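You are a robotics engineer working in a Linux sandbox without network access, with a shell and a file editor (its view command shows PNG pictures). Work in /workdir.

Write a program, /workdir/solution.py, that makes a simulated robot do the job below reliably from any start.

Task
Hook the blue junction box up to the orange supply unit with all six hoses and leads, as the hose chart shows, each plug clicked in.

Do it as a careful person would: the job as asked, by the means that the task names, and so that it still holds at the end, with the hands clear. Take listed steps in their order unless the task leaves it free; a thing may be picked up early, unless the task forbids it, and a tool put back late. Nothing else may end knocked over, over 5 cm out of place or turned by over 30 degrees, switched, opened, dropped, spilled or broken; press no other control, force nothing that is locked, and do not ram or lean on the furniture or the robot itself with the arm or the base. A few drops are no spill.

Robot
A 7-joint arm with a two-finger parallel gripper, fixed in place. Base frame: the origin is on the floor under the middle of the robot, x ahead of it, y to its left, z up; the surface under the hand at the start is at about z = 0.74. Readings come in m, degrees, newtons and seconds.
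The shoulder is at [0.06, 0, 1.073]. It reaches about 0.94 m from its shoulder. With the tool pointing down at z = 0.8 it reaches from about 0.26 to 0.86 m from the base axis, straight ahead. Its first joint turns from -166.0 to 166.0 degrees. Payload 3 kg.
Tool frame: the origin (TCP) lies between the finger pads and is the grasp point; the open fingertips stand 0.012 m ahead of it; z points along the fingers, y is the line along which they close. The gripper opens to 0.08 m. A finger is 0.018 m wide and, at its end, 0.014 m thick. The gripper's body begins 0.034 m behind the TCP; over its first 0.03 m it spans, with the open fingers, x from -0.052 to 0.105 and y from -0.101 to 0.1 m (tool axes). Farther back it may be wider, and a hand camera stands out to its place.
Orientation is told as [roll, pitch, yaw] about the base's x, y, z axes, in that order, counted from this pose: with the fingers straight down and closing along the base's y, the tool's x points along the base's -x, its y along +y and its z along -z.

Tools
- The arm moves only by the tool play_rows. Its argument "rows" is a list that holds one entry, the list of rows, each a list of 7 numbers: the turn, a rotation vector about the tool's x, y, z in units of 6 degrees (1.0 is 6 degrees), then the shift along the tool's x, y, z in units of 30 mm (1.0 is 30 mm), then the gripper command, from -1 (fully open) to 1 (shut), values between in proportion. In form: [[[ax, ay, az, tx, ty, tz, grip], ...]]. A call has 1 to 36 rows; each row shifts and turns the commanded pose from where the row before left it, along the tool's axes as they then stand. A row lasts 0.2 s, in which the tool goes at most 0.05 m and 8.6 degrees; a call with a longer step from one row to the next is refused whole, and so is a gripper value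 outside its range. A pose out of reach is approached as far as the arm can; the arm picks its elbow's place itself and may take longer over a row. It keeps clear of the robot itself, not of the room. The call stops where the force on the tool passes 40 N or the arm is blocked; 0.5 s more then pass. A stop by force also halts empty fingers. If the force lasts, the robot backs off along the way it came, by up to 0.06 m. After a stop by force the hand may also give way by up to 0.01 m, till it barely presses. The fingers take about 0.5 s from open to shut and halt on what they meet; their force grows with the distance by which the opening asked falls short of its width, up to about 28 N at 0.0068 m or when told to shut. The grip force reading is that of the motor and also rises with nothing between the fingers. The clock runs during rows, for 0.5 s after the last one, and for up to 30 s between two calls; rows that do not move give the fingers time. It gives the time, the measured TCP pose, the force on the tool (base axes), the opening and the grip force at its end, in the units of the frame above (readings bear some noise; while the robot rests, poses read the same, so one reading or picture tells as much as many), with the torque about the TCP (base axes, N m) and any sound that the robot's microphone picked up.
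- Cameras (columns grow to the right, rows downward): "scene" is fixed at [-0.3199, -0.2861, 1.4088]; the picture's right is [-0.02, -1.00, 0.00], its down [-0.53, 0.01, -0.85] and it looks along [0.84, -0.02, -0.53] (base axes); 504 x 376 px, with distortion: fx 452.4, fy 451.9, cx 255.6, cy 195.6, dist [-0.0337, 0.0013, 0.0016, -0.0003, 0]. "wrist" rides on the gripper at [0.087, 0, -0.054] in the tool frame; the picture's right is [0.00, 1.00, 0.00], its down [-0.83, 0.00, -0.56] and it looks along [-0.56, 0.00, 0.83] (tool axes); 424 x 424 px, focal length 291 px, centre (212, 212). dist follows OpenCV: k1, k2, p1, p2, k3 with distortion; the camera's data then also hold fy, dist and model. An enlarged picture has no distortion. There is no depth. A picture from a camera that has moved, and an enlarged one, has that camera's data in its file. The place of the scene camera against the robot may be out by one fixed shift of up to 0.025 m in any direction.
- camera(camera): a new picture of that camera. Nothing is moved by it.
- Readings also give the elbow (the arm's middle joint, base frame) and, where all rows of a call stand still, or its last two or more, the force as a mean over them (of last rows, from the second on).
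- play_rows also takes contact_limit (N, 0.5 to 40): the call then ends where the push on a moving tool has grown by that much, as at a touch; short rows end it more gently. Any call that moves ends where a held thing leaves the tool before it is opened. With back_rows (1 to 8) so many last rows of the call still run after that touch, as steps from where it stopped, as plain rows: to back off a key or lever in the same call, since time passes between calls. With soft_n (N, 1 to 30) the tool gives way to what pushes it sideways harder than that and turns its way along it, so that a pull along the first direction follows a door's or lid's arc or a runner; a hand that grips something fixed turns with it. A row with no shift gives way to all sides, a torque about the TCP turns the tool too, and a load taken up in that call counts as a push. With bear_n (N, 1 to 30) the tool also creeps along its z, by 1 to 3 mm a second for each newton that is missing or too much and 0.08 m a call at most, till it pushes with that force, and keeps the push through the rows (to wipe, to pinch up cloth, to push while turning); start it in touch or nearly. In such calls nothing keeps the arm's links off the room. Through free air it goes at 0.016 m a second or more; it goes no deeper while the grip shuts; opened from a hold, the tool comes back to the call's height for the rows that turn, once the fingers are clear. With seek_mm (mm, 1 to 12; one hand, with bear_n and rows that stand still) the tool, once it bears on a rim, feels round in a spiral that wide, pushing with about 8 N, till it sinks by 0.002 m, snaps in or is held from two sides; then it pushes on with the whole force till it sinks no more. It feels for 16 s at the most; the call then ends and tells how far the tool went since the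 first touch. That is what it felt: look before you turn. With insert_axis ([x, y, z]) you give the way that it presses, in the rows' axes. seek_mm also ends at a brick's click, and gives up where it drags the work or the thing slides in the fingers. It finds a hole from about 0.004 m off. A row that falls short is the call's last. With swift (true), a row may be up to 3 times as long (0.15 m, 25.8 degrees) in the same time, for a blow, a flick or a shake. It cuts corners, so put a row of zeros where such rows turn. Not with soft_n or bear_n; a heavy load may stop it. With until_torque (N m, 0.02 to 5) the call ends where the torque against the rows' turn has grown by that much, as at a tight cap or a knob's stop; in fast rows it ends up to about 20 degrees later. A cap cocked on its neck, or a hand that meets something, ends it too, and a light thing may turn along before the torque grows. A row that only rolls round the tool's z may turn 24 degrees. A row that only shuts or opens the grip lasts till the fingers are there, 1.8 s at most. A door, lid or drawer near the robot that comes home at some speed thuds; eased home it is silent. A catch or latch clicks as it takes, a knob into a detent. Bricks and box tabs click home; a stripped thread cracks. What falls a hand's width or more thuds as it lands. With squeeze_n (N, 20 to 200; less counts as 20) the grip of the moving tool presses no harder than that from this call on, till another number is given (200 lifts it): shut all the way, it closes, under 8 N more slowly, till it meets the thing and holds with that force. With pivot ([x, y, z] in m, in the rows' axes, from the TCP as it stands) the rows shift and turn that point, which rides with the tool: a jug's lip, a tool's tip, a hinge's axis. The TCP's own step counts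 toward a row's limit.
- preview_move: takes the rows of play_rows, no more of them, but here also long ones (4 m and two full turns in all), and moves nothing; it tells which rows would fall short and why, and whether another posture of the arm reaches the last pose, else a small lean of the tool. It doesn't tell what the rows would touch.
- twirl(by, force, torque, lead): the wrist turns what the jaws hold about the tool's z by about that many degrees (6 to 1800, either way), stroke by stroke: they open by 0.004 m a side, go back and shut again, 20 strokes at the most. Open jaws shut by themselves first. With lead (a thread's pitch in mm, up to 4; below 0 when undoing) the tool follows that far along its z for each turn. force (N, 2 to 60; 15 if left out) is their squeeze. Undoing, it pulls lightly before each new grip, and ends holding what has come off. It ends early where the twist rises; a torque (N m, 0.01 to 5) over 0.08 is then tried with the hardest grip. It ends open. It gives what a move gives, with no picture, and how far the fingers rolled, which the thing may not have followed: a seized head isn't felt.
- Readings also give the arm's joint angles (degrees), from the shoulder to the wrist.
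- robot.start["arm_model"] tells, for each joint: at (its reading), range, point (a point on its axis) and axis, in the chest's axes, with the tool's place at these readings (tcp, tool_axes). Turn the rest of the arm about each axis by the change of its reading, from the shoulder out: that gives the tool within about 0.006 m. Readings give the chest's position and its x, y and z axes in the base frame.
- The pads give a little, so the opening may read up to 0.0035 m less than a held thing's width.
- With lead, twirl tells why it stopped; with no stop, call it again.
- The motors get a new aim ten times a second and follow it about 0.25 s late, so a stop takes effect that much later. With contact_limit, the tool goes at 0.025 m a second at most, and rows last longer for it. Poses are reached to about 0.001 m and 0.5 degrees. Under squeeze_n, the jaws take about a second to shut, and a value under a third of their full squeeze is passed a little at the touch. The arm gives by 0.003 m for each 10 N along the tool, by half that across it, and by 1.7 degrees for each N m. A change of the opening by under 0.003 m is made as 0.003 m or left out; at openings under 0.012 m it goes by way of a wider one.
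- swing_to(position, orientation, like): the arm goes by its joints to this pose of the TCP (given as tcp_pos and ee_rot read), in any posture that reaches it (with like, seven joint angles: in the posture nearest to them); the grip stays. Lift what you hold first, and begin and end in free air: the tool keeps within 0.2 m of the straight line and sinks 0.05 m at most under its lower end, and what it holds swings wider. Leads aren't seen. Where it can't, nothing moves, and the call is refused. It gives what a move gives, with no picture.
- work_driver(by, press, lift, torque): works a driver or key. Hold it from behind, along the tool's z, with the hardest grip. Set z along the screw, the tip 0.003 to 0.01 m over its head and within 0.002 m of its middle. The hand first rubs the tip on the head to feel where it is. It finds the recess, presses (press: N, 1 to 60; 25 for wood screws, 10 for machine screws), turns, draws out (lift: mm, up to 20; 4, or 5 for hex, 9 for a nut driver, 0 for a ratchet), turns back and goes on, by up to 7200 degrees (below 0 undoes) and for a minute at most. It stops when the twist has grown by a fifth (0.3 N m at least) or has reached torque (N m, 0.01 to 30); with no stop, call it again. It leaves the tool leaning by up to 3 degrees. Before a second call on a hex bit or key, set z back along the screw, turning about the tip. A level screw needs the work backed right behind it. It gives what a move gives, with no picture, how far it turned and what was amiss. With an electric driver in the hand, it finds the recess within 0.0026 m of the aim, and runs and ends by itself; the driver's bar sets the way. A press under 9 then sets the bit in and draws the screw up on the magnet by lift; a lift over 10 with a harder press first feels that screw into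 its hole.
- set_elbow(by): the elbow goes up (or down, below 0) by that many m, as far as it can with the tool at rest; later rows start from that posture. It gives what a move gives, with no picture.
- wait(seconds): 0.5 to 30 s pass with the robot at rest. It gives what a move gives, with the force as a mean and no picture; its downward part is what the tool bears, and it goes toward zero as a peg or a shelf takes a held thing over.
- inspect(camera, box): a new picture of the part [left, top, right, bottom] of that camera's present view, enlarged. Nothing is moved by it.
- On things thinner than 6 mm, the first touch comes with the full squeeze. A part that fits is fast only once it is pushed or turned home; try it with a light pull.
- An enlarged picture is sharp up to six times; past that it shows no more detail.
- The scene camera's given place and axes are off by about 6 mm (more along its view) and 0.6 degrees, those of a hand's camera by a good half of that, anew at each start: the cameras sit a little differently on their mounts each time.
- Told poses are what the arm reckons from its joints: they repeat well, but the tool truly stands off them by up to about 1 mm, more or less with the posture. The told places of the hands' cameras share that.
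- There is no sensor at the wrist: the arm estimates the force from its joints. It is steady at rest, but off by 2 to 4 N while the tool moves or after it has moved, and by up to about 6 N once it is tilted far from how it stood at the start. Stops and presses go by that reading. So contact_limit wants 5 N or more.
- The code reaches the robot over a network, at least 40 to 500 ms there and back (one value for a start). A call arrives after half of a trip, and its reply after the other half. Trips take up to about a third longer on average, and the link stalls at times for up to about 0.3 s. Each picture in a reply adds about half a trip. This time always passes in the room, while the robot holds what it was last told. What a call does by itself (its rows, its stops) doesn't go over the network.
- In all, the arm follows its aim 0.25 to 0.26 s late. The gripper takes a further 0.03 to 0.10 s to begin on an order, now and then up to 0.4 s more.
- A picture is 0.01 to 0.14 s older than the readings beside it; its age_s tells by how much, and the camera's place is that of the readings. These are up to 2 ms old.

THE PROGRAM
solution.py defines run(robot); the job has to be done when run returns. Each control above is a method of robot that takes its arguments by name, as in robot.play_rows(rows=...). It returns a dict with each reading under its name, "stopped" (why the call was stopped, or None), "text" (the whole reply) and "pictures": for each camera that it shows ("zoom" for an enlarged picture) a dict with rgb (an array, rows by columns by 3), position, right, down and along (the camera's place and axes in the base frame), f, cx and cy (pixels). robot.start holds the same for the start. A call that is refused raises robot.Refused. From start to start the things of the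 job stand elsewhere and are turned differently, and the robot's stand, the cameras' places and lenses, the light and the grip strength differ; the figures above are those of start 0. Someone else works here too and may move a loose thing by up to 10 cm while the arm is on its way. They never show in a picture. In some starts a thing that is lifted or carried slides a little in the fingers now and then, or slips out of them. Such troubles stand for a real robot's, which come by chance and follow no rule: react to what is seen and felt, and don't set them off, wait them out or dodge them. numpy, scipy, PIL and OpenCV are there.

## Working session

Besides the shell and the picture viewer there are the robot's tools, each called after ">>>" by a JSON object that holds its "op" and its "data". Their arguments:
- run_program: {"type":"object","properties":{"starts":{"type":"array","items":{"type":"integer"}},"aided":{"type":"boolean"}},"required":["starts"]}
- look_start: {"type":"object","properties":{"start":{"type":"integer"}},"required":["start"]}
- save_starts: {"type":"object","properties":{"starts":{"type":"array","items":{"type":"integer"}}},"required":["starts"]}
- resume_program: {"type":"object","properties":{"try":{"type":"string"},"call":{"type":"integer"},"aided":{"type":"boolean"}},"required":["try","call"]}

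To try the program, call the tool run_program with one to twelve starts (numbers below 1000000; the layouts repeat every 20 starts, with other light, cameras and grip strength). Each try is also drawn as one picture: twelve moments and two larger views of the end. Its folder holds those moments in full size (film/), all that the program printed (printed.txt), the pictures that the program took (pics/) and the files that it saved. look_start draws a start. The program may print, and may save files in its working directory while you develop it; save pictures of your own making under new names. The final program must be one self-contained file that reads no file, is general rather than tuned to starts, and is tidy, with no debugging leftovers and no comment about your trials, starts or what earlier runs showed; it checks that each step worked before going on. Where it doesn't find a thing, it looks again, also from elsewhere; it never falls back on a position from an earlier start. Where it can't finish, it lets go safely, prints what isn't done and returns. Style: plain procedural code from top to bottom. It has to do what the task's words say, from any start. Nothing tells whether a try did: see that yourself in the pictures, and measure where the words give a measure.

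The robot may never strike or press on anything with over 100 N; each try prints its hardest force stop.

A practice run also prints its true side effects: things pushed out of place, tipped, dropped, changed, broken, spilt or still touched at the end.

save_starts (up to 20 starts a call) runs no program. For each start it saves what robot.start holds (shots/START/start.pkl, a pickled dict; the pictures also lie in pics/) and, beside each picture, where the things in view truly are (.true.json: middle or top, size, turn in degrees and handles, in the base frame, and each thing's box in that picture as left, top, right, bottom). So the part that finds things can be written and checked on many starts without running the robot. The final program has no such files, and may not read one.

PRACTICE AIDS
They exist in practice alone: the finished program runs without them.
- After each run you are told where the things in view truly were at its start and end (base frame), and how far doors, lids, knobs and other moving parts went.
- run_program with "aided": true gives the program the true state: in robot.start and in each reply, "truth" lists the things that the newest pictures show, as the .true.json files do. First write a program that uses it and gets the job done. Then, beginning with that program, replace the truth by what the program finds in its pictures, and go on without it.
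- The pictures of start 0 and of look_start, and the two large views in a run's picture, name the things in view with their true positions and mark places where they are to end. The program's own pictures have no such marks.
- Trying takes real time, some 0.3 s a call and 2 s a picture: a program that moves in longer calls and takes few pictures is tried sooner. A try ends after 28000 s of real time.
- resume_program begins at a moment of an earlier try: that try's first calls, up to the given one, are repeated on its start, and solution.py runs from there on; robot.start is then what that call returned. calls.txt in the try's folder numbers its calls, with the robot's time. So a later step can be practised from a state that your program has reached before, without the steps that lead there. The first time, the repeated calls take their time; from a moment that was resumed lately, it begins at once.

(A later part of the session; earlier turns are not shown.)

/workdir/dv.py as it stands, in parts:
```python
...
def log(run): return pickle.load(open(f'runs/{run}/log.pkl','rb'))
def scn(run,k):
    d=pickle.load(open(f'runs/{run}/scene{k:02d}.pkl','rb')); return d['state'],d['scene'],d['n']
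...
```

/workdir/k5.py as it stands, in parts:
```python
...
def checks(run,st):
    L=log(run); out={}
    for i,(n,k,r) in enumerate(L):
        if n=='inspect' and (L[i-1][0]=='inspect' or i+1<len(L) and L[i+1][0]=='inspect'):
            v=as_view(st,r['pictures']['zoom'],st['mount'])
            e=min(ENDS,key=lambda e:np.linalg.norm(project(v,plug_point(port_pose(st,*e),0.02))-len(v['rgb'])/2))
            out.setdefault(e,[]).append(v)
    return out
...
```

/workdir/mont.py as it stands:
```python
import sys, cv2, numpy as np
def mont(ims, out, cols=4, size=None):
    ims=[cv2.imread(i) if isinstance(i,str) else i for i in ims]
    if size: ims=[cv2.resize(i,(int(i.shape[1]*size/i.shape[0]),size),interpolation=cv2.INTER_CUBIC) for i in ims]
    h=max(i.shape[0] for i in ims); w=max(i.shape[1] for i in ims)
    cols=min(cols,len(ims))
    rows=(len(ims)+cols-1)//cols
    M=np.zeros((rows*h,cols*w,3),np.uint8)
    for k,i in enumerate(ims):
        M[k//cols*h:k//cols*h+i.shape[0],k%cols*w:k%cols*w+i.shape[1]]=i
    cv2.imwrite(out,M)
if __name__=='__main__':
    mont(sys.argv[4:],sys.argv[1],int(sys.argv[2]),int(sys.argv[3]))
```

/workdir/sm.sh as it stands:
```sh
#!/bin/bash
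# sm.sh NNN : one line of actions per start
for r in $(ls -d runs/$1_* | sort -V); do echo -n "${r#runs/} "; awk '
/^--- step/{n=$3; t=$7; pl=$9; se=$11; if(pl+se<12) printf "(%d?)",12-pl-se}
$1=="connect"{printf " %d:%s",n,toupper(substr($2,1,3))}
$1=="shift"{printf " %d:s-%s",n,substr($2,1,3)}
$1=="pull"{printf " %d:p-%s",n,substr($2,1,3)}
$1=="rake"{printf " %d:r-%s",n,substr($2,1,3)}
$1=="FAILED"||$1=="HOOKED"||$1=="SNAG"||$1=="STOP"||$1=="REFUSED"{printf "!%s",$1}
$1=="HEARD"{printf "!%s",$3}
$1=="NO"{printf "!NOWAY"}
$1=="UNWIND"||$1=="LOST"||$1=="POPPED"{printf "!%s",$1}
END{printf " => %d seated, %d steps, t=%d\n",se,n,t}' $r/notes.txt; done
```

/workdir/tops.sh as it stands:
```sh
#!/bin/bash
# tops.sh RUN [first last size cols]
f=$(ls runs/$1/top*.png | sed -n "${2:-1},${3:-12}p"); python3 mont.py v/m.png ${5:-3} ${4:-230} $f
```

>>> {"op": "run_program", "data": {"starts": [140,144,145,146,147,148,149,150,138,133,136,141], "aided": true}}

```text
start 140: the program ran to its end; ended at 1521 s after 807 calls; force stops 0; side effects: none; picture: runs/020_start140/film.png
truly, at the start (base frame, m): white air hose middle [0.481, -0.281, 0.744]; white plug middle [0.655, -0.047, 0.748], turned -37.0 degrees; white plug middle [0.308, -0.515, 0.748], turned -37.0 degrees; yellow gas hose middle [0.477, -0.045, 0.744]; yellow plug middle [0.689, 0.155, 0.748], turned -46.0 degrees; yellow plug middle [0.267, -0.246, 0.748], turned -46.0 degrees; green control lead middle [0.596, -0.318, 0.746]; green plug middle [0.795, -0.107, 0.756], turned -32.0 degrees; green plug middle [0.386, -0.52, 0.75], turned -45.0 degrees; blue water hose middle [0.473, -0.119, 0.744]; blue plug middle [0.679, 0.087, 0.748], turned -45.0 degrees; blue plug middle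 [0.267, -0.326, 0.748], turned -45.0 degrees; red water hose middle [0.651, -0.217, 0.744]; red plug middle [0.883, -0.04, 0.748], turned -56.0 degrees; red plug middle [0.42, -0.396, 0.748], turned -52.0 degrees; black welding lead middle [0.506, -0.152, 0.745]
truly, at the end (base frame, m): white air hose middle [0.649, -0.133, 0.774]; white plug middle [0.87, -0.044, 0.795], turned -133.0 degrees; white plug middle [0.555, -0.358, 0.795], turned 45.0 degrees; yellow gas hose middle [0.619, -0.109, 0.772]; yellow plug middle [0.831, -0.083, 0.795], turned -134.0 degrees; yellow plug middle [0.595, -0.319, 0.795], turned 44.0 degrees; green control lead middle [0.567, -0.214, 0.77]; green plug middle [0.789, -0.121, 0.795], turned -134.0 degrees; green plug middle [0.474, -0.435, 0.795], turned 45.0 degrees; blue water hose middle [0.54, -0.188, 0.775]; blue plug middle [0.752, -0.162, 0.795], turned -135.0 degrees; blue plug middle [0.516, -0.398, 0.795], turned 44.0 degrees; red water hose middle [0.499, -0.297, 0.784]; red plug middle [0.712, -0.202, 0.795], turned 47.0 degrees; red plug middle [0.397, -0.517, 0.795], turned -136.0 degrees; black welding lead middle [0.455, -0.262, 0.77]
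All six hoses are connected at both ends.
real 1032 steps 26 {'shift': 13, 'SNAG': 1, 'pull': 1, 'UNWIND': 9, 'NO WAY': 1}

start 144: the program ran to its end; ended at 1431 s after 734 calls; force stops 0; side effects: none; picture: runs/020_start144/film.png
truly, at the start (base frame, m): white air hose middle [0.527, -0.293, 0.744]; white plug middle [0.732, -0.087, 0.748], turned -46.0 degrees; white plug middle [0.324, -0.502, 0.748], turned -44.0 degrees; yellow gas hose middle [0.335, -0.252, 0.744]; yellow plug middle [0.542, -0.048, 0.748], turned -45.0 degrees; yellow plug middle [0.128, -0.457, 0.748], turned -45.0 degrees; green control lead middle [0.529, -0.442, 0.745]; green plug middle [0.74, -0.241, 0.75], turned -52.0 degrees; green plug middle [0.327, -0.653, 0.75], turned -47.0 degrees; blue water hose middle [0.562, -0.193, 0.744]; blue plug middle [0.787, -0.01, 0.748], turned -42.0 degrees; blue plug middle [0.317, -0.348, 0.748], turned -57.0 degrees; red water hose middle [0.451, -0.414, 0.744]; red plug middle [0.664, -0.214, 0.748], turned -47.0 degrees; red plug middle [0.238, -0.612, 0.748], turned -47.0 degrees; black welding lead middle [0.472, -0.26, 0.747]
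truly, at the end (base frame, m): white air hose middle [0.611, -0.239, 0.775]; white plug middle [0.834, -0.15, 0.795], turned -131.0 degrees; white plug middle [0.52, -0.464, 0.795], turned 48.0 degrees; yellow gas hose middle [0.584, -0.216, 0.77]; yellow plug middle [0.795, -0.189, 0.795], turned -134.0 degrees; yellow plug middle [0.559, -0.425, 0.795], turned 46.0 degrees; green control lead middle [0.53, -0.319, 0.77]; green plug middle [0.753, -0.227, 0.795], turned -134.0 degrees; green plug middle [0.438, -0.542, 0.795], turned -136.0 degrees; blue water hose middle [0.505, -0.294, 0.772]; blue plug middle [0.716, -0.268, 0.795], turned -134.0 degrees; blue plug middle [0.48, -0.505, 0.795], turned 46.0 degrees; red water hose middle [0.455, -0.402, 0.778]; red plug middle [0.677, -0.308, 0.795], turned 46.0 degrees; red plug middle [0.362, -0.623, 0.795], turned 42.0 degrees; black welding lead middle [0.421, -0.368, 0.767]
All six hoses are connected at both ends.
real 923 steps 23 {'shift': 9, 'pull': 2, 'UNWIND': 4}

start 145: the program ran to its end; ended at 1767 s after 868 calls; force stops 0; side effects: none; picture: runs/020_start145/film.png
truly, at the start (base frame, m): white air hose middle [0.569, 0.039, 0.744]; white plug middle [0.607, 0.325, 0.748], turned 0.0 degrees; white plug middle [0.528, -0.247, 0.748], turned 1.0 degrees; yellow gas hose middle [0.471, 0.167, 0.744]; yellow plug middle [0.466, 0.458, 0.748], turned 1.0 degrees; yellow plug middle [0.476, -0.124, 0.748], turned 1.0 degrees; green control lead middle [0.72, 0.19, 0.744]; green plug middle [0.704, 0.482, 0.75], turned 3.0 degrees; green plug middle [0.735, -0.101, 0.75], turned 3.0 degrees; blue water hose middle [0.557, 0.027, 0.745]; blue plug middle [0.518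, 0.315, 0.748], turned 8.0 degrees; blue plug middle [0.6, -0.261, 0.748], turned 9.0 degrees; red water hose middle [0.657, 0.129, 0.744]; red plug middle [0.659, 0.42, 0.748], turned -1.0 degrees; red plug middle [0.653, -0.163, 0.748], turned -1.0 degrees; black welding lead middle [0.552, 0.15, 0.748]
truly, at the end (base frame, m): white air hose middle [0.652, 0.263, 0.776]; white plug middle [0.746, 0.484, 0.795], turned -86.0 degrees; white plug middle [0.746, 0.04, 0.795], turned 89.0 degrees; yellow gas hose middle [0.616, 0.261, 0.77]; yellow plug middle [0.746, 0.429, 0.795], turned -89.0 degrees; yellow plug middle [0.746, 0.095, 0.795], turned 90.0 degrees; green control lead middle [0.654, 0.15, 0.774]; green plug middle [0.743, 0.373, 0.795], turned 90.0 degrees; green plug middle [0.743, -0.072, 0.795], turned 89.0 degrees; blue water hose middle [0.615, 0.15, 0.772]; blue plug middle [0.746, 0.317, 0.795], turned -88.0 degrees; blue plug middle [0.746, -0.017, 0.795], turned 89.0 degrees; red water hose middle [0.652, 0.04, 0.774]; red plug middle [0.746, 0.261, 0.795], turned -89.0 degrees; red plug middle [0.746, -0.184, 0.795], turned 90.0 degrees; black welding lead middle [0.608, 0.038, 0.767]
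All six hoses are connected at both ends.
real 1167 steps 29 {'shift': 13, 'pull': 4, 'UNWIND': 1}

start 146: the program ran to its end; ended at 1217 s after 663 calls; force stops 1, the hardest at 42 N; side effects: none; picture: runs/020_start146/film.png
truly, at the start (base frame, m): white air hose middle [0.563, 0.2, 0.744]; white plug middle [0.563, 0.491, 0.748], turned 0.0 degrees; white plug middle [0.563, -0.091, 0.748], turned 0.0 degrees; yellow gas hose middle [0.411, 0.175, 0.744]; yellow plug middle [0.408, 0.466, 0.748], turned 1.0 degrees; yellow plug middle [0.414, -0.116, 0.748], turned 1.0 degrees; green control lead middle [0.677, 0.127, 0.744]; green plug middle [0.69, 0.419, 0.75], turned -3.0 degrees; green plug middle [0.664, -0.165, 0.75], turned -3.0 degrees; blue water hose middle [0.467, 0.209, 0.744]; blue plug middle [0.466, 0.501, 0.748], turned 0.0 degrees; blue plug middle [0.469, -0.082, 0.748], turned 0.0 degrees; red water hose middle [0.617, 0.156, 0.744]; red plug middle [0.615, 0.448, 0.748], turned 0.0 degrees; red plug middle [0.617, -0.135, 0.748], turned 0.0 degrees; black welding lead middle [0.515, 0.2, 0.745]
truly, at the end (base frame, m): white air hose middle [0.602, 0.314, 0.776]; white plug middle [0.696, 0.534, 0.795], turned -88.0 degrees; white plug middle [0.696, 0.09, 0.795], turned 89.0 degrees; yellow gas hose middle [0.565, 0.312, 0.77]; yellow plug middle [0.696, 0.479, 0.794], turned -87.0 degrees; yellow plug middle [0.696, 0.145, 0.795], turned 90.0 degrees; green control lead middle [0.603, 0.198, 0.774]; green plug middle [0.693, 0.422, 0.795], turned 93.0 degrees; green plug middle [0.693, -0.023, 0.795], turned 89.0 degrees; blue water hose middle [0.565, 0.2, 0.773]; blue plug middle [0.696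, 0.367, 0.795], turned -89.0 degrees; blue plug middle [0.696, 0.033, 0.795], turned 91.0 degrees; red water hose middle [0.601, 0.089, 0.775]; red plug middle [0.696, 0.31, 0.795], turned -87.0 degrees; red plug middle [0.696, -0.134, 0.795], turned 90.0 degrees; black welding lead middle [0.557, 0.087, 0.767]
All six hoses are connected at both ends.
real 847 steps 21 {'shift': 8, 'pull': 1, 'UNWIND': 1}

start 147: the program ran to its end; ended at 1319 s after 734 calls; force stops 0; side effects: none; picture: runs/020_start147/film.png
truly, at the start (base frame, m): white air hose middle [0.574, 0.296, 0.744]; white plug middle [0.583, 0.587, 0.748], turned -2.0 degrees; white plug middle [0.565, 0.005, 0.748], turned -2.0 degrees; yellow gas hose middle [0.423, 0.231, 0.744]; yellow plug middle [0.429, 0.522, 0.748], turned -1.0 degrees; yellow plug middle [0.417, -0.06, 0.748], turned -1.0 degrees; green control lead middle [0.646, 0.157, 0.746]; green plug middle [0.62, 0.449, 0.75], turned 3.0 degrees; green plug middle [0.668, -0.133, 0.75], turned 3.0 degrees; blue water hose middle [0.469, 0.25, 0.744]; blue plug middle [0.469, 0.542, 0.748], turned 0.0 degrees; blue plug middle [0.469, -0.042, 0.748], turned 0.0 degrees; red water hose middle [0.645, 0.313, 0.744]; red plug middle [0.681, 0.603, 0.748], turned -5.0 degrees; red plug middle [0.612, 0.024, 0.748], turned -3.0 degrees; black welding lead middle [0.515, 0.25, 0.745]
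truly, at the end (base frame, m): white air hose middle [0.603, 0.364, 0.778]; white plug middle [0.696, 0.584, 0.795], turned -88.0 degrees; white plug middle [0.696, 0.139, 0.795], turned 90.0 degrees; yellow gas hose middle [0.565, 0.361, 0.772]; yellow plug middle [0.696, 0.529, 0.795], turned -89.0 degrees; yellow plug middle [0.696, 0.195, 0.795], turned 91.0 degrees; green control lead middle [0.6, 0.25, 0.768]; green plug middle [0.693, 0.473, 0.795], turned -89.0 degrees; green plug middle [0.692, 0.028, 0.794], turned 95.0 degrees; blue water hose middle [0.565, 0.249, 0.774]; blue plug middle [0.696, 0.417, 0.795], turned -89.0 degrees; blue plug middle [0.696, 0.083, 0.795], turned 91.0 degrees; red water hose middle [0.605, 0.136, 0.778]; red plug middle [0.696, 0.36, 0.795], turned 92.0 degrees; red plug middle [0.696, -0.085, 0.795], turned -90.0 degrees; black welding lead middle [0.557, 0.138, 0.77]
All six hoses are connected at both ends.
real 910 steps 24 {'shift': 12, 'UNWIND': 3}

start 148: the program ran to its end; ended at 1778 s after 870 calls; force stops 1, the hardest at 40 N; side effects: none; picture: runs/020_start148/film.png
truly, at the start (base frame, m): white air hose middle [0.571, 0.153, 0.744]; white plug middle [0.566, 0.444, 0.748], turned 1.0 degrees; white plug middle [0.577, -0.138, 0.748], turned 1.0 degrees; yellow gas hose middle [0.409, 0.211, 0.744]; yellow plug middle [0.41, 0.502, 0.748], turned 0.0 degrees; yellow plug middle [0.409, -0.08, 0.748], turned 0.0 degrees; green control lead middle [0.665, 0.058, 0.744]; green plug middle [0.691, 0.349, 0.75], turned -5.0 degrees; green plug middle [0.638, -0.232, 0.75], turned -5.0 degrees; blue water hose middle [0.469, 0.15, 0.744]; blue plug middle [0.469, 0.442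, 0.748], turned 0.0 degrees; blue plug middle [0.469, -0.142, 0.748], turned 0.0 degrees; red water hose middle [0.619, 0.189, 0.744]; red plug middle [0.616, 0.48, 0.748], turned 1.0 degrees; red plug middle [0.622, -0.103, 0.748], turned 1.0 degrees; black welding lead middle [0.515, 0.15, 0.745]
truly, at the end (base frame, m): white air hose middle [0.6, 0.263, 0.775]; white plug middle [0.696, 0.484, 0.795], turned -87.0 degrees; white plug middle [0.696, 0.04, 0.795], turned 90.0 degrees; yellow gas hose middle [0.565, 0.26, 0.772]; yellow plug middle [0.696, 0.429, 0.795], turned -88.0 degrees; yellow plug middle [0.696, 0.095, 0.795], turned 90.0 degrees; green control lead middle [0.596, 0.149, 0.769]; green plug middle [0.692, 0.372, 0.794], turned -86.0 degrees; green plug middle [0.693, -0.072, 0.795], turned -95.0 degrees; blue water hose middle [0.565, 0.151, 0.774]; blue plug middle [0.696, 0.317, 0.795], turned -89.0 degrees; blue plug middle [0.696, -0.017, 0.795], turned 89.0 degrees; red water hose middle [0.601, 0.04, 0.78]; red plug middle [0.696, 0.261, 0.795], turned -89.0 degrees; red plug middle [0.696, -0.184, 0.795], turned 90.0 degrees; black welding lead middle [0.555, 0.037, 0.772]
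All six hoses are connected at both ends.
real 1158 steps 29 {'shift': 14, 'pull': 3, 'UNWIND': 1}

start 149: the program ran to its end; ended at 1233 s after 661 calls; force stops 0; side effects: none; picture: runs/020_start149/film.png
truly, at the start (base frame, m): white air hose middle [0.563, 0.175, 0.744]; white plug middle [0.564, 0.466, 0.748], turned 0.0 degrees; white plug middle [0.563, -0.116, 0.748], turned 0.0 degrees; yellow gas hose middle [0.414, 0.245, 0.744]; yellow plug middle [0.4, 0.536, 0.748], turned 3.0 degrees; yellow plug middle [0.429, -0.045, 0.748], turned 3.0 degrees; green control lead middle [0.672, 0.081, 0.745]; green plug middle [0.698, 0.372, 0.751], turned -7.0 degrees; green plug middle [0.645, -0.209, 0.75], turned -2.0 degrees; blue water hose middle [0.473, 0.15, 0.744]; blue plug middle [0.471, 0.442, 0.748], turned 1.0 degrees; blue plug middle [0.476, -0.141, 0.748], turned 0.0 degrees; red water hose middle [0.643, 0.181, 0.745]; red plug middle [0.63, 0.471, 0.748], turned 4.0 degrees; red plug middle [0.686, -0.105, 0.748], turned 14.0 degrees; black welding lead middle [0.516, 0.276, 0.745]
truly, at the end (base frame, m): white air hose middle [0.603, 0.314, 0.777]; white plug middle [0.696, 0.535, 0.795], turned -89.0 degrees; white plug middle [0.696, 0.089, 0.795], turned -92.0 degrees; yellow gas hose middle [0.565, 0.312, 0.77]; yellow plug middle [0.696, 0.479, 0.795], turned -89.0 degrees; yellow plug middle [0.696, 0.145, 0.795], turned 89.0 degrees; green control lead middle [0.602, 0.194, 0.777]; green plug middle [0.693, 0.423, 0.795], turned -89.0 degrees; green plug middle [0.693, -0.023, 0.795], turned 90.0 degrees; blue water hose middle [0.565, 0.199, 0.773]; blue plug middle [0.696, 0.367, 0.795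], turned -90.0 degrees; blue plug middle [0.696, 0.033, 0.795], turned 89.0 degrees; red water hose middle [0.604, 0.093, 0.774]; red plug middle [0.696, 0.31, 0.795], turned -88.0 degrees; red plug middle [0.696, -0.134, 0.795], turned 89.0 degrees; black welding lead middle [0.558, 0.087, 0.767]
All six hoses are connected at both ends.
real 845 steps 21 {'shift': 9, 'UNWIND': 1}

start 150: the program ran to its end; ended at 1085 s after 619 calls; force stops 0; side effects: none; picture: runs/020_start150/film.png
truly, at the start (base frame, m): white air hose middle [0.605, -0.18, 0.744]; white plug middle [0.81, 0.026, 0.748], turned -45.0 degrees; white plug middle [0.4, -0.387, 0.748], turned -45.0 degrees; yellow gas hose middle [0.482, -0.114, 0.744]; yellow plug middle [0.675, 0.104, 0.748], turned -42.0 degrees; yellow plug middle [0.289, -0.332, 0.748], turned -42.0 degrees; green control lead middle [0.692, -0.285, 0.744]; green plug middle [0.906, -0.087, 0.75], turned -49.0 degrees; green plug middle [0.484, -0.49, 0.75], turned -46.0 degrees; blue water hose middle [0.505, -0.194, 0.744]; blue plug middle [0.688, 0.033, 0.748], turned -40.0 degrees; blue plug middle [0.311, -0.41, 0.748], turned -44.0 degrees; red water hose middle [0.651, -0.223, 0.744]; red plug middle [0.857, -0.016, 0.748], turned -45.0 degrees; red plug middle [0.445, -0.429, 0.748], turned -45.0 degrees; black welding lead middle [0.441, -0.22, 0.747]
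truly, at the end (base frame, m): white air hose middle [0.683, -0.169, 0.776]; white plug middle [0.905, -0.079, 0.795], turned -132.0 degrees; white plug middle [0.591, -0.393, 0.795], turned 45.0 degrees; yellow gas hose middle [0.655, -0.144, 0.769]; yellow plug middle [0.866, -0.118, 0.794], turned -130.0 degrees; yellow plug middle [0.63, -0.354, 0.794], turned 48.0 degrees; green control lead middle [0.601, -0.25, 0.769]; green plug middle [0.824, -0.156, 0.795], turned -134.0 degrees; green plug middle [0.509, -0.47, 0.795], turned 46.0 degrees; blue water hose middle [0.576, -0.224, 0.771]; blue plug middle [0.787, -0.198, 0.795], turned -135.0 degrees; blue plug middle [0.551, -0.434, 0.795], turned 45.0 degrees; red water hose middle [0.525, -0.327, 0.774]; red plug middle [0.747, -0.237, 0.795], turned -134.0 degrees; red plug middle [0.433, -0.552, 0.795], turned 45.0 degrees; black welding lead middle [0.492, -0.298, 0.766]
All six hoses are connected at both ends.
real 764 steps 19 {'shift': 6, 'rake': 1, 'UNWIND': 4}

start 138: the program ran to its end; ended at 1217 s after 644 calls; force stops 0; side effects: none; picture: runs/020_start138/film.png
truly, at the start (base frame, m): white air hose middle [0.349, 0.533, 0.748]; white plug middle [0.192, 0.777, 0.748], turned 31.0 degrees; white plug middle [0.501, 0.288, 0.749], turned 17.0 degrees; yellow gas hose middle [0.243, 0.333, 0.744]; yellow plug middle [0.031, 0.532, 0.748], turned 47.0 degrees; yellow plug middle [0.455, 0.133, 0.748], turned 47.0 degrees; green control lead middle [0.481, 0.48, 0.744]; green plug middle [0.288, 0.699, 0.75], turned 36.0 degrees; green plug middle [0.69, 0.278, 0.75], turned 47.0 degrees; blue water hose middle [0.296, 0.367, 0.744]; blue plug middle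 [0.09, 0.573, 0.748], turned 45.0 degrees; blue plug middle [0.502, 0.161, 0.748], turned 45.0 degrees; red water hose middle [0.449, 0.404, 0.748]; red plug middle [0.232, 0.598, 0.748], turned 48.0 degrees; red plug middle [0.662, 0.207, 0.748], turned -133.0 degrees; black welding lead middle [0.329, 0.4, 0.745]
truly, at the end (base frame, m): white air hose middle [0.324, 0.538, 0.777]; white plug middle [0.221, 0.763, 0.795], turned -43.0 degrees; white plug middle [0.535, 0.449, 0.795], turned 144.0 degrees; yellow gas hose middle [0.286, 0.514, 0.769]; yellow plug middle [0.259, 0.725, 0.795], turned -43.0 degrees; yellow plug middle [0.495, 0.489, 0.795], turned 133.0 degrees; green control lead middle [0.395, 0.461, 0.77]; green plug middle [0.297, 0.682, 0.794], turned -40.0 degrees; green plug middle [0.612, 0.368, 0.795], turned 134.0 degrees; blue water hose middle [0.365, 0.434, 0.773]; blue plug middle [0.339, 0.646, 0.795], turned -45.0 degrees; blue plug middle [0.575, 0.41, 0.795], turned 136.0 degrees; red water hose middle [0.465, 0.395, 0.78]; red plug middle [0.379, 0.606, 0.795], turned -43.0 degrees; red plug middle [0.693, 0.292, 0.795], turned 134.0 degrees; black welding lead middle [0.438, 0.35, 0.768]
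All six hoses are connected at both ends.
real 854 steps 20 {'shift': 7, 'pull': 1, 'UNWIND': 2}

start 133: the program ran to its end; ended at 1310 s after 703 calls; force stops 0; side effects: none; picture: runs/020_start133/film.png
truly, at the start (base frame, m): white air hose middle [0.355, 0.444, 0.744]; white plug middle [0.16, 0.66, 0.748], turned 38.0 degrees; white plug middle [0.557, 0.234, 0.748], turned 43.0 degrees; yellow gas hose middle [0.326, 0.283, 0.744]; yellow plug middle [0.128, 0.496, 0.748], turned 43.0 degrees; yellow plug middle [0.524, 0.07, 0.748], turned 43.0 degrees; green control lead middle [0.477, 0.48, 0.744]; green plug middle [0.287, 0.703, 0.75], turned 36.0 degrees; green plug middle [0.67, 0.263, 0.75], turned 41.0 degrees; blue water hose middle [0.305, 0.392, 0.744]; blue plug middle [0.107, 0.607, 0.748], turned 43.0 degrees; blue plug middle [0.503, 0.179, 0.748], turned 43.0 degrees; red water hose middle [0.416, 0.458, 0.744]; red plug middle [0.214, 0.668, 0.748], turned 43.0 degrees; red plug middle [0.618, 0.248, 0.748], turned 44.0 degrees; black welding lead middle [0.303, 0.521, 0.747]
truly, at the end (base frame, m): white air hose middle [0.311, 0.543, 0.783]; white plug middle [0.535, 0.449, 0.795], turned -46.0 degrees; white plug middle [0.22, 0.764, 0.795], turned 138.0 degrees; yellow gas hose middle [0.285, 0.514, 0.772]; yellow plug middle [0.26, 0.725, 0.795], turned -44.0 degrees; yellow plug middle [0.496, 0.489, 0.795], turned 133.0 degrees; green control lead middle [0.391, 0.459, 0.769]; green plug middle [0.297, 0.682, 0.795], turned -42.0 degrees; green plug middle [0.612, 0.368, 0.795], turned 135.0 degrees; blue water hose middle [0.364, 0.435, 0.774]; blue plug middle [0.339, 0.646, 0.795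], turned -45.0 degrees; blue plug middle [0.575, 0.41, 0.795], turned 135.0 degrees; red water hose middle [0.469, 0.382, 0.772]; red plug middle [0.379, 0.606, 0.795], turned -44.0 degrees; red plug middle [0.693, 0.291, 0.795], turned -48.0 degrees; black welding lead middle [0.438, 0.35, 0.767]
All six hoses are connected at both ends.
real 949 steps 22 {'shift': 6, 'UNWIND': 3, 'pull': 4, 'NO WAY': 2}

start 136: the program ran to its end; ended at 1003 s after 566 calls; force stops 0; side effects: none; picture: runs/020_start136/film.png
truly, at the start (base frame, m): white air hose middle [0.612, 0.148, 0.744]; white plug middle [0.609, 0.439, 0.748], turned 0.0 degrees; white plug middle [0.614, -0.143, 0.748], turned 0.0 degrees; yellow gas hose middle [0.488, 0.049, 0.744]; yellow plug middle [0.482, 0.34, 0.748], turned 1.0 degrees; yellow plug middle [0.495, -0.242, 0.748], turned 1.0 degrees; green control lead middle [0.706, -0.007, 0.744]; green plug middle [0.721, 0.285, 0.75], turned -3.0 degrees; green plug middle [0.688, -0.298, 0.75], turned -3.0 degrees; blue water hose middle [0.527, 0.149, 0.744]; blue plug middle [0.519, 0.44, 0.748], turned 2.0 degrees; blue plug middle [0.534, -0.143, 0.748], turned 1.0 degrees; red water hose middle [0.68, 0.136, 0.744]; red plug middle [0.7, 0.426, 0.748], turned -4.0 degrees; red plug middle [0.658, -0.155, 0.748], turned -4.0 degrees; black welding lead middle [0.562, -0.004, 0.745]
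truly, at the end (base frame, m): white air hose middle [0.652, 0.214, 0.775]; white plug middle [0.746, 0.434, 0.795], turned -87.0 degrees; white plug middle [0.746, -0.01, 0.795], turned -93.0 degrees; yellow gas hose middle [0.615, 0.211, 0.769]; yellow plug middle [0.746, 0.379, 0.795], turned -89.0 degrees; yellow plug middle [0.746, 0.045, 0.796], turned 87.0 degrees; green control lead middle [0.652, 0.099, 0.776]; green plug middle [0.743, 0.322, 0.795], turned -89.0 degrees; green plug middle [0.743, -0.123, 0.795], turned -91.0 degrees; blue water hose middle [0.615, 0.102, 0.774]; blue plug middle [0.746, 0.267, 0.795], turned -91.0 degrees; blue plug middle [0.746, -0.067, 0.795], turned 91.0 degrees; red water hose middle [0.653, -0.01, 0.773]; red plug middle [0.746, 0.211, 0.795], turned -89.0 degrees; red plug middle [0.746, -0.234, 0.795], turned 90.0 degrees; black welding lead middle [0.607, -0.013, 0.766]
All six hoses are connected at both ends.
real 699 steps 17 {'shift': 5, 'NO WAY': 1, 'UNWIND': 1}

start 141: the program ran to its end; ended at 1233 s after 684 calls; force stops 0; side effects: none; picture: runs/020_start141/film.png
truly, at the start (base frame, m): white air hose middle [0.53, 0.197, 0.744]; white plug middle [0.534, 0.488, 0.748], turned -1.0 degrees; white plug middle [0.527, -0.094, 0.748], turned -1.0 degrees; yellow gas hose middle [0.364, 0.263, 0.744]; yellow plug middle [0.375, 0.554, 0.748], turned -2.0 degrees; yellow plug middle [0.354, -0.028, 0.748], turned -2.0 degrees; green control lead middle [0.607, 0.221, 0.746]; green plug middle [0.615, 0.511, 0.75], turned 0.0 degrees; green plug middle [0.615, -0.07, 0.751], turned 1.0 degrees; blue water hose middle [0.419, 0.2, 0.744]; blue plug middle [0.419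, 0.492, 0.748], turned 0.0 degrees; blue plug middle [0.419, -0.092, 0.748], turned 0.0 degrees; red water hose middle [0.63, 0.088, 0.744]; red plug middle [0.632, 0.378, 0.748], turned 6.0 degrees; red plug middle [0.621, -0.202, 0.748], turned 0.0 degrees; black welding lead middle [0.465, 0.2, 0.745]
truly, at the end (base frame, m): white air hose middle [0.552, 0.313, 0.776]; white plug middle [0.646, 0.534, 0.795], turned -87.0 degrees; white plug middle [0.646, 0.089, 0.795], turned 90.0 degrees; yellow gas hose middle [0.515, 0.311, 0.771]; yellow plug middle [0.646, 0.479, 0.795], turned -89.0 degrees; yellow plug middle [0.646, 0.145, 0.795], turned 90.0 degrees; green control lead middle [0.549, 0.198, 0.773]; green plug middle [0.643, 0.422, 0.795], turned -88.0 degrees; green plug middle [0.643, -0.023, 0.795], turned 91.0 degrees; blue water hose middle [0.515, 0.2, 0.774]; blue plug middle [0.646, 0.367, 0.795], turned -90.0 degrees; blue plug middle [0.646, 0.033, 0.795], turned 90.0 degrees; red water hose middle [0.556, 0.087, 0.777]; red plug middle [0.646, 0.31, 0.795], turned 92.0 degrees; red plug middle [0.646, -0.134, 0.795], turned 86.0 degrees; black welding lead middle [0.507, 0.087, 0.769]
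All six hoses are connected at both ends.
real 828 steps 22 {'shift': 10, 'UNWIND': 1}
```

```bash
cd /workdir && ./sm.sh 020
```

```text
020_start133  1:s-red 2:s-bla 3:s-red!UNWIND 4:p-gre 5:s-gre 6:GRE 7:s-gre 8:GRE 9:RED 10:RED!NOWAY!NOWAY 11:BLA 12:BLA 13:p-whi 14:p-whi 15:p-whi(1?) 16:WHI 17:s-whi!UNWIND 18:WHI 19:YEL 20:YEL 21:BLU 22:BLU!UNWIND => 12 seated, 22 steps, t=1309
020_start136  1:s-red 2:s-red 3:s-gre 4:s-gre 5:GRE 6:GRE 7:RED 8:RED 9:WHI!NOWAY 10:BLA 11:s-whi 12:WHI 13:BLA 14:YEL 15:YEL 16:BLU 17:BLU!UNWIND => 12 seated, 17 steps, t=1003
020_start138  1:s-whi 2:s-red 3:p-gre 4:s-gre 5:GRE 6:s-gre 7:GRE 8:s-whi 9:WHI 10:s-whi 11:WHI 12:RED 13:RED 14:s-bla 15:BLA 16:BLA 17:YEL 18:YEL!UNWIND 19:BLU 20:BLU!UNWIND => 12 seated, 20 steps, t=1217
020_start140  1:s-red 2:s-red!SNAG 3:s-red 4:s-red 5:p-gre 6:s-gre!UNWIND 7:GRE 8:s-gre 9:GRE!NOWAY 10:s-whi 11:s-red!UNWIND 12:s-whi 13:WHI 14:s-whi 15:WHI!UNWIND 16:s-red!UNWIND 17:RED!UNWIND 18:s-red 19:RED 20:s-bla 21:BLA 22:BLA 23:YEL!UNWIND 24:YEL!UNWIND 25:BLU!UNWIND 26:BLU!UNWIND => 12 seated, 26 steps, t=1520
020_start141  1:s-whi 2:s-whi 3:s-gre 4:s-gre 5:s-gre 6:s-red 7:RED 8:s-red 9:RED 10:s-gre 11:GRE 12:s-gre 13:GRE 14:WHI 15:WHI 16:s-bla 17:BLA 18:BLA 19:YEL 20:YEL 21:BLU 22:BLU!UNWIND => 12 seated, 22 steps, t=1232
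020_start144  1:s-whi 2:s-red 3:p-gre 4:s-gre!UNWIND 5:GRE 6:s-gre 7:GRE 8:s-red 9:RED 10:s-red(1?) 11:s-red!UNWIND(1?) 12:RED 13:p-whi 14:WHI 15:s-whi 16:s-whi 17:WHI 18:BLA!UNWIND 19:BLA 20:YEL 21:YEL 22:BLU 23:BLU!UNWIND => 12 seated, 23 steps, t=1430
020_start145  1:s-red 2:s-red 3:p-gre 4:s-gre 5:GRE 6:s-gre 7:GRE 8:s-red 9:RED 10:s-red 11:p-whi 12:s-whi 13:s-whi 14:p-red 15:s-red(1?) 16:RED 17:WHI 18:p-whi 19:s-whi(1?) 20:s-whi 21:WHI 22:BLA 23:s-bla 24:s-blu 25:BLA 26:YEL 27:YEL 28:BLU 29:BLU!UNWIND => 12 seated, 29 steps, t=1767
020_start146  1:s-red 2:s-red 3:p-gre 4:s-gre 5:GRE 6:s-gre 7:GRE 8:RED 9:RED!STOP 10:s-whi 11:s-whi 12:WHI 13:s-whi 14:WHI 15:s-bla 16:BLA 17:BLA 18:YEL 19:YEL 20:BLU 21:BLU!UNWIND => 12 seated, 21 steps, t=1216
020_start147  1:s-gre 2:s-red 3:s-gre 4:s-red 5:s-red 6:s-red 7:s-red 8:s-gre 9:s-gre 10:GRE 11:s-gre 12:GRE 13:RED!UNWIND 14:s-red 15:RED 16:WHI!UNWIND 17:s-whi 18:WHI 19:BLA 20:BLA 21:YEL 22:YEL 23:BLU 24:BLU!UNWIND => 12 seated, 24 steps, t=1319
020_start148  1:s-red 2:s-red!STOP 3:s-whi 4:p-gre 5:s-gre 6:GRE 7:GRE 8:s-whi 9:s-whi 10:s-whi 11:s-whi 12:WHI 13:p-whi 14:s-whi 15:s-whi 16:WHI 17:s-red 18:RED 19:p-red 20:s-red 21:s-red 22:RED 23:BLA 24:s-bla 25:BLA 26:YEL 27:YEL 28:BLU 29:BLU!UNWIND => 12 seated, 29 steps, t=1777
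020_start149  1:s-gre 2:s-red 3:s-red 4:s-red 5:s-gre 6:RED 7:RED 8:GRE 9:s-gre 10:GRE 11:s-whi 12:WHI 13:s-whi 14:s-whi 15:WHI 16:BLA 17:BLA 18:YEL 19:YEL 20:BLU 21:BLU!UNWIND => 12 seated, 21 steps, t=1233
020_start150  1:s-red 2:s-red 3:r-gre 4:s-gre 5:s-gre 6:GRE 7:s-gre 8:s-gre 9:GRE 10:RED 11:RED!UNWIND 12:WHI 13:WHI 14:BLA 15:BLA 16:YEL!UNWIND 17:YEL!UNWIND 18:BLU 19:BLU!UNWIND => 12 seated, 19 steps, t=1085
```

```bash
cd /workdir && cat > k6.py <<'E'
import sys,glob
from dv import *
exec(open('k5.py').read().split('res=[]')[0].split('np.set_printoptions(precision=2)')[1])
run='020_start138'; st=scn(run,1)[0]; c=checks(run,st)
ims=[v['rgb'][:,:,::-1] for e in (('junction','white'),('supply','green')) for v in c[e][:2]]
mont(ims,'v/w.png',4,300)
L=log(run)
print([ (t['name'],t['yaw'],t['tilt']) for t in L[-8][2].get('truth',[]) if 'plug' in t['name']])
E
python3 k6.py; ./tops.sh 020_start133 11 19 190 3
```

```text
[('white plug', -43.0, 90), ('white plug', 144.0, 91), ('yellow plug', -43.0, 91), ('yellow plug', 133.0, 90), ('green plug', -40.0, 91), ('green plug', 134.0, 90), ('blue plug', -45.0, 90), ('blue plug', 136.0, 90), ('red plug', -43.0, 90), ('red plug', 134.0, 90)]
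```

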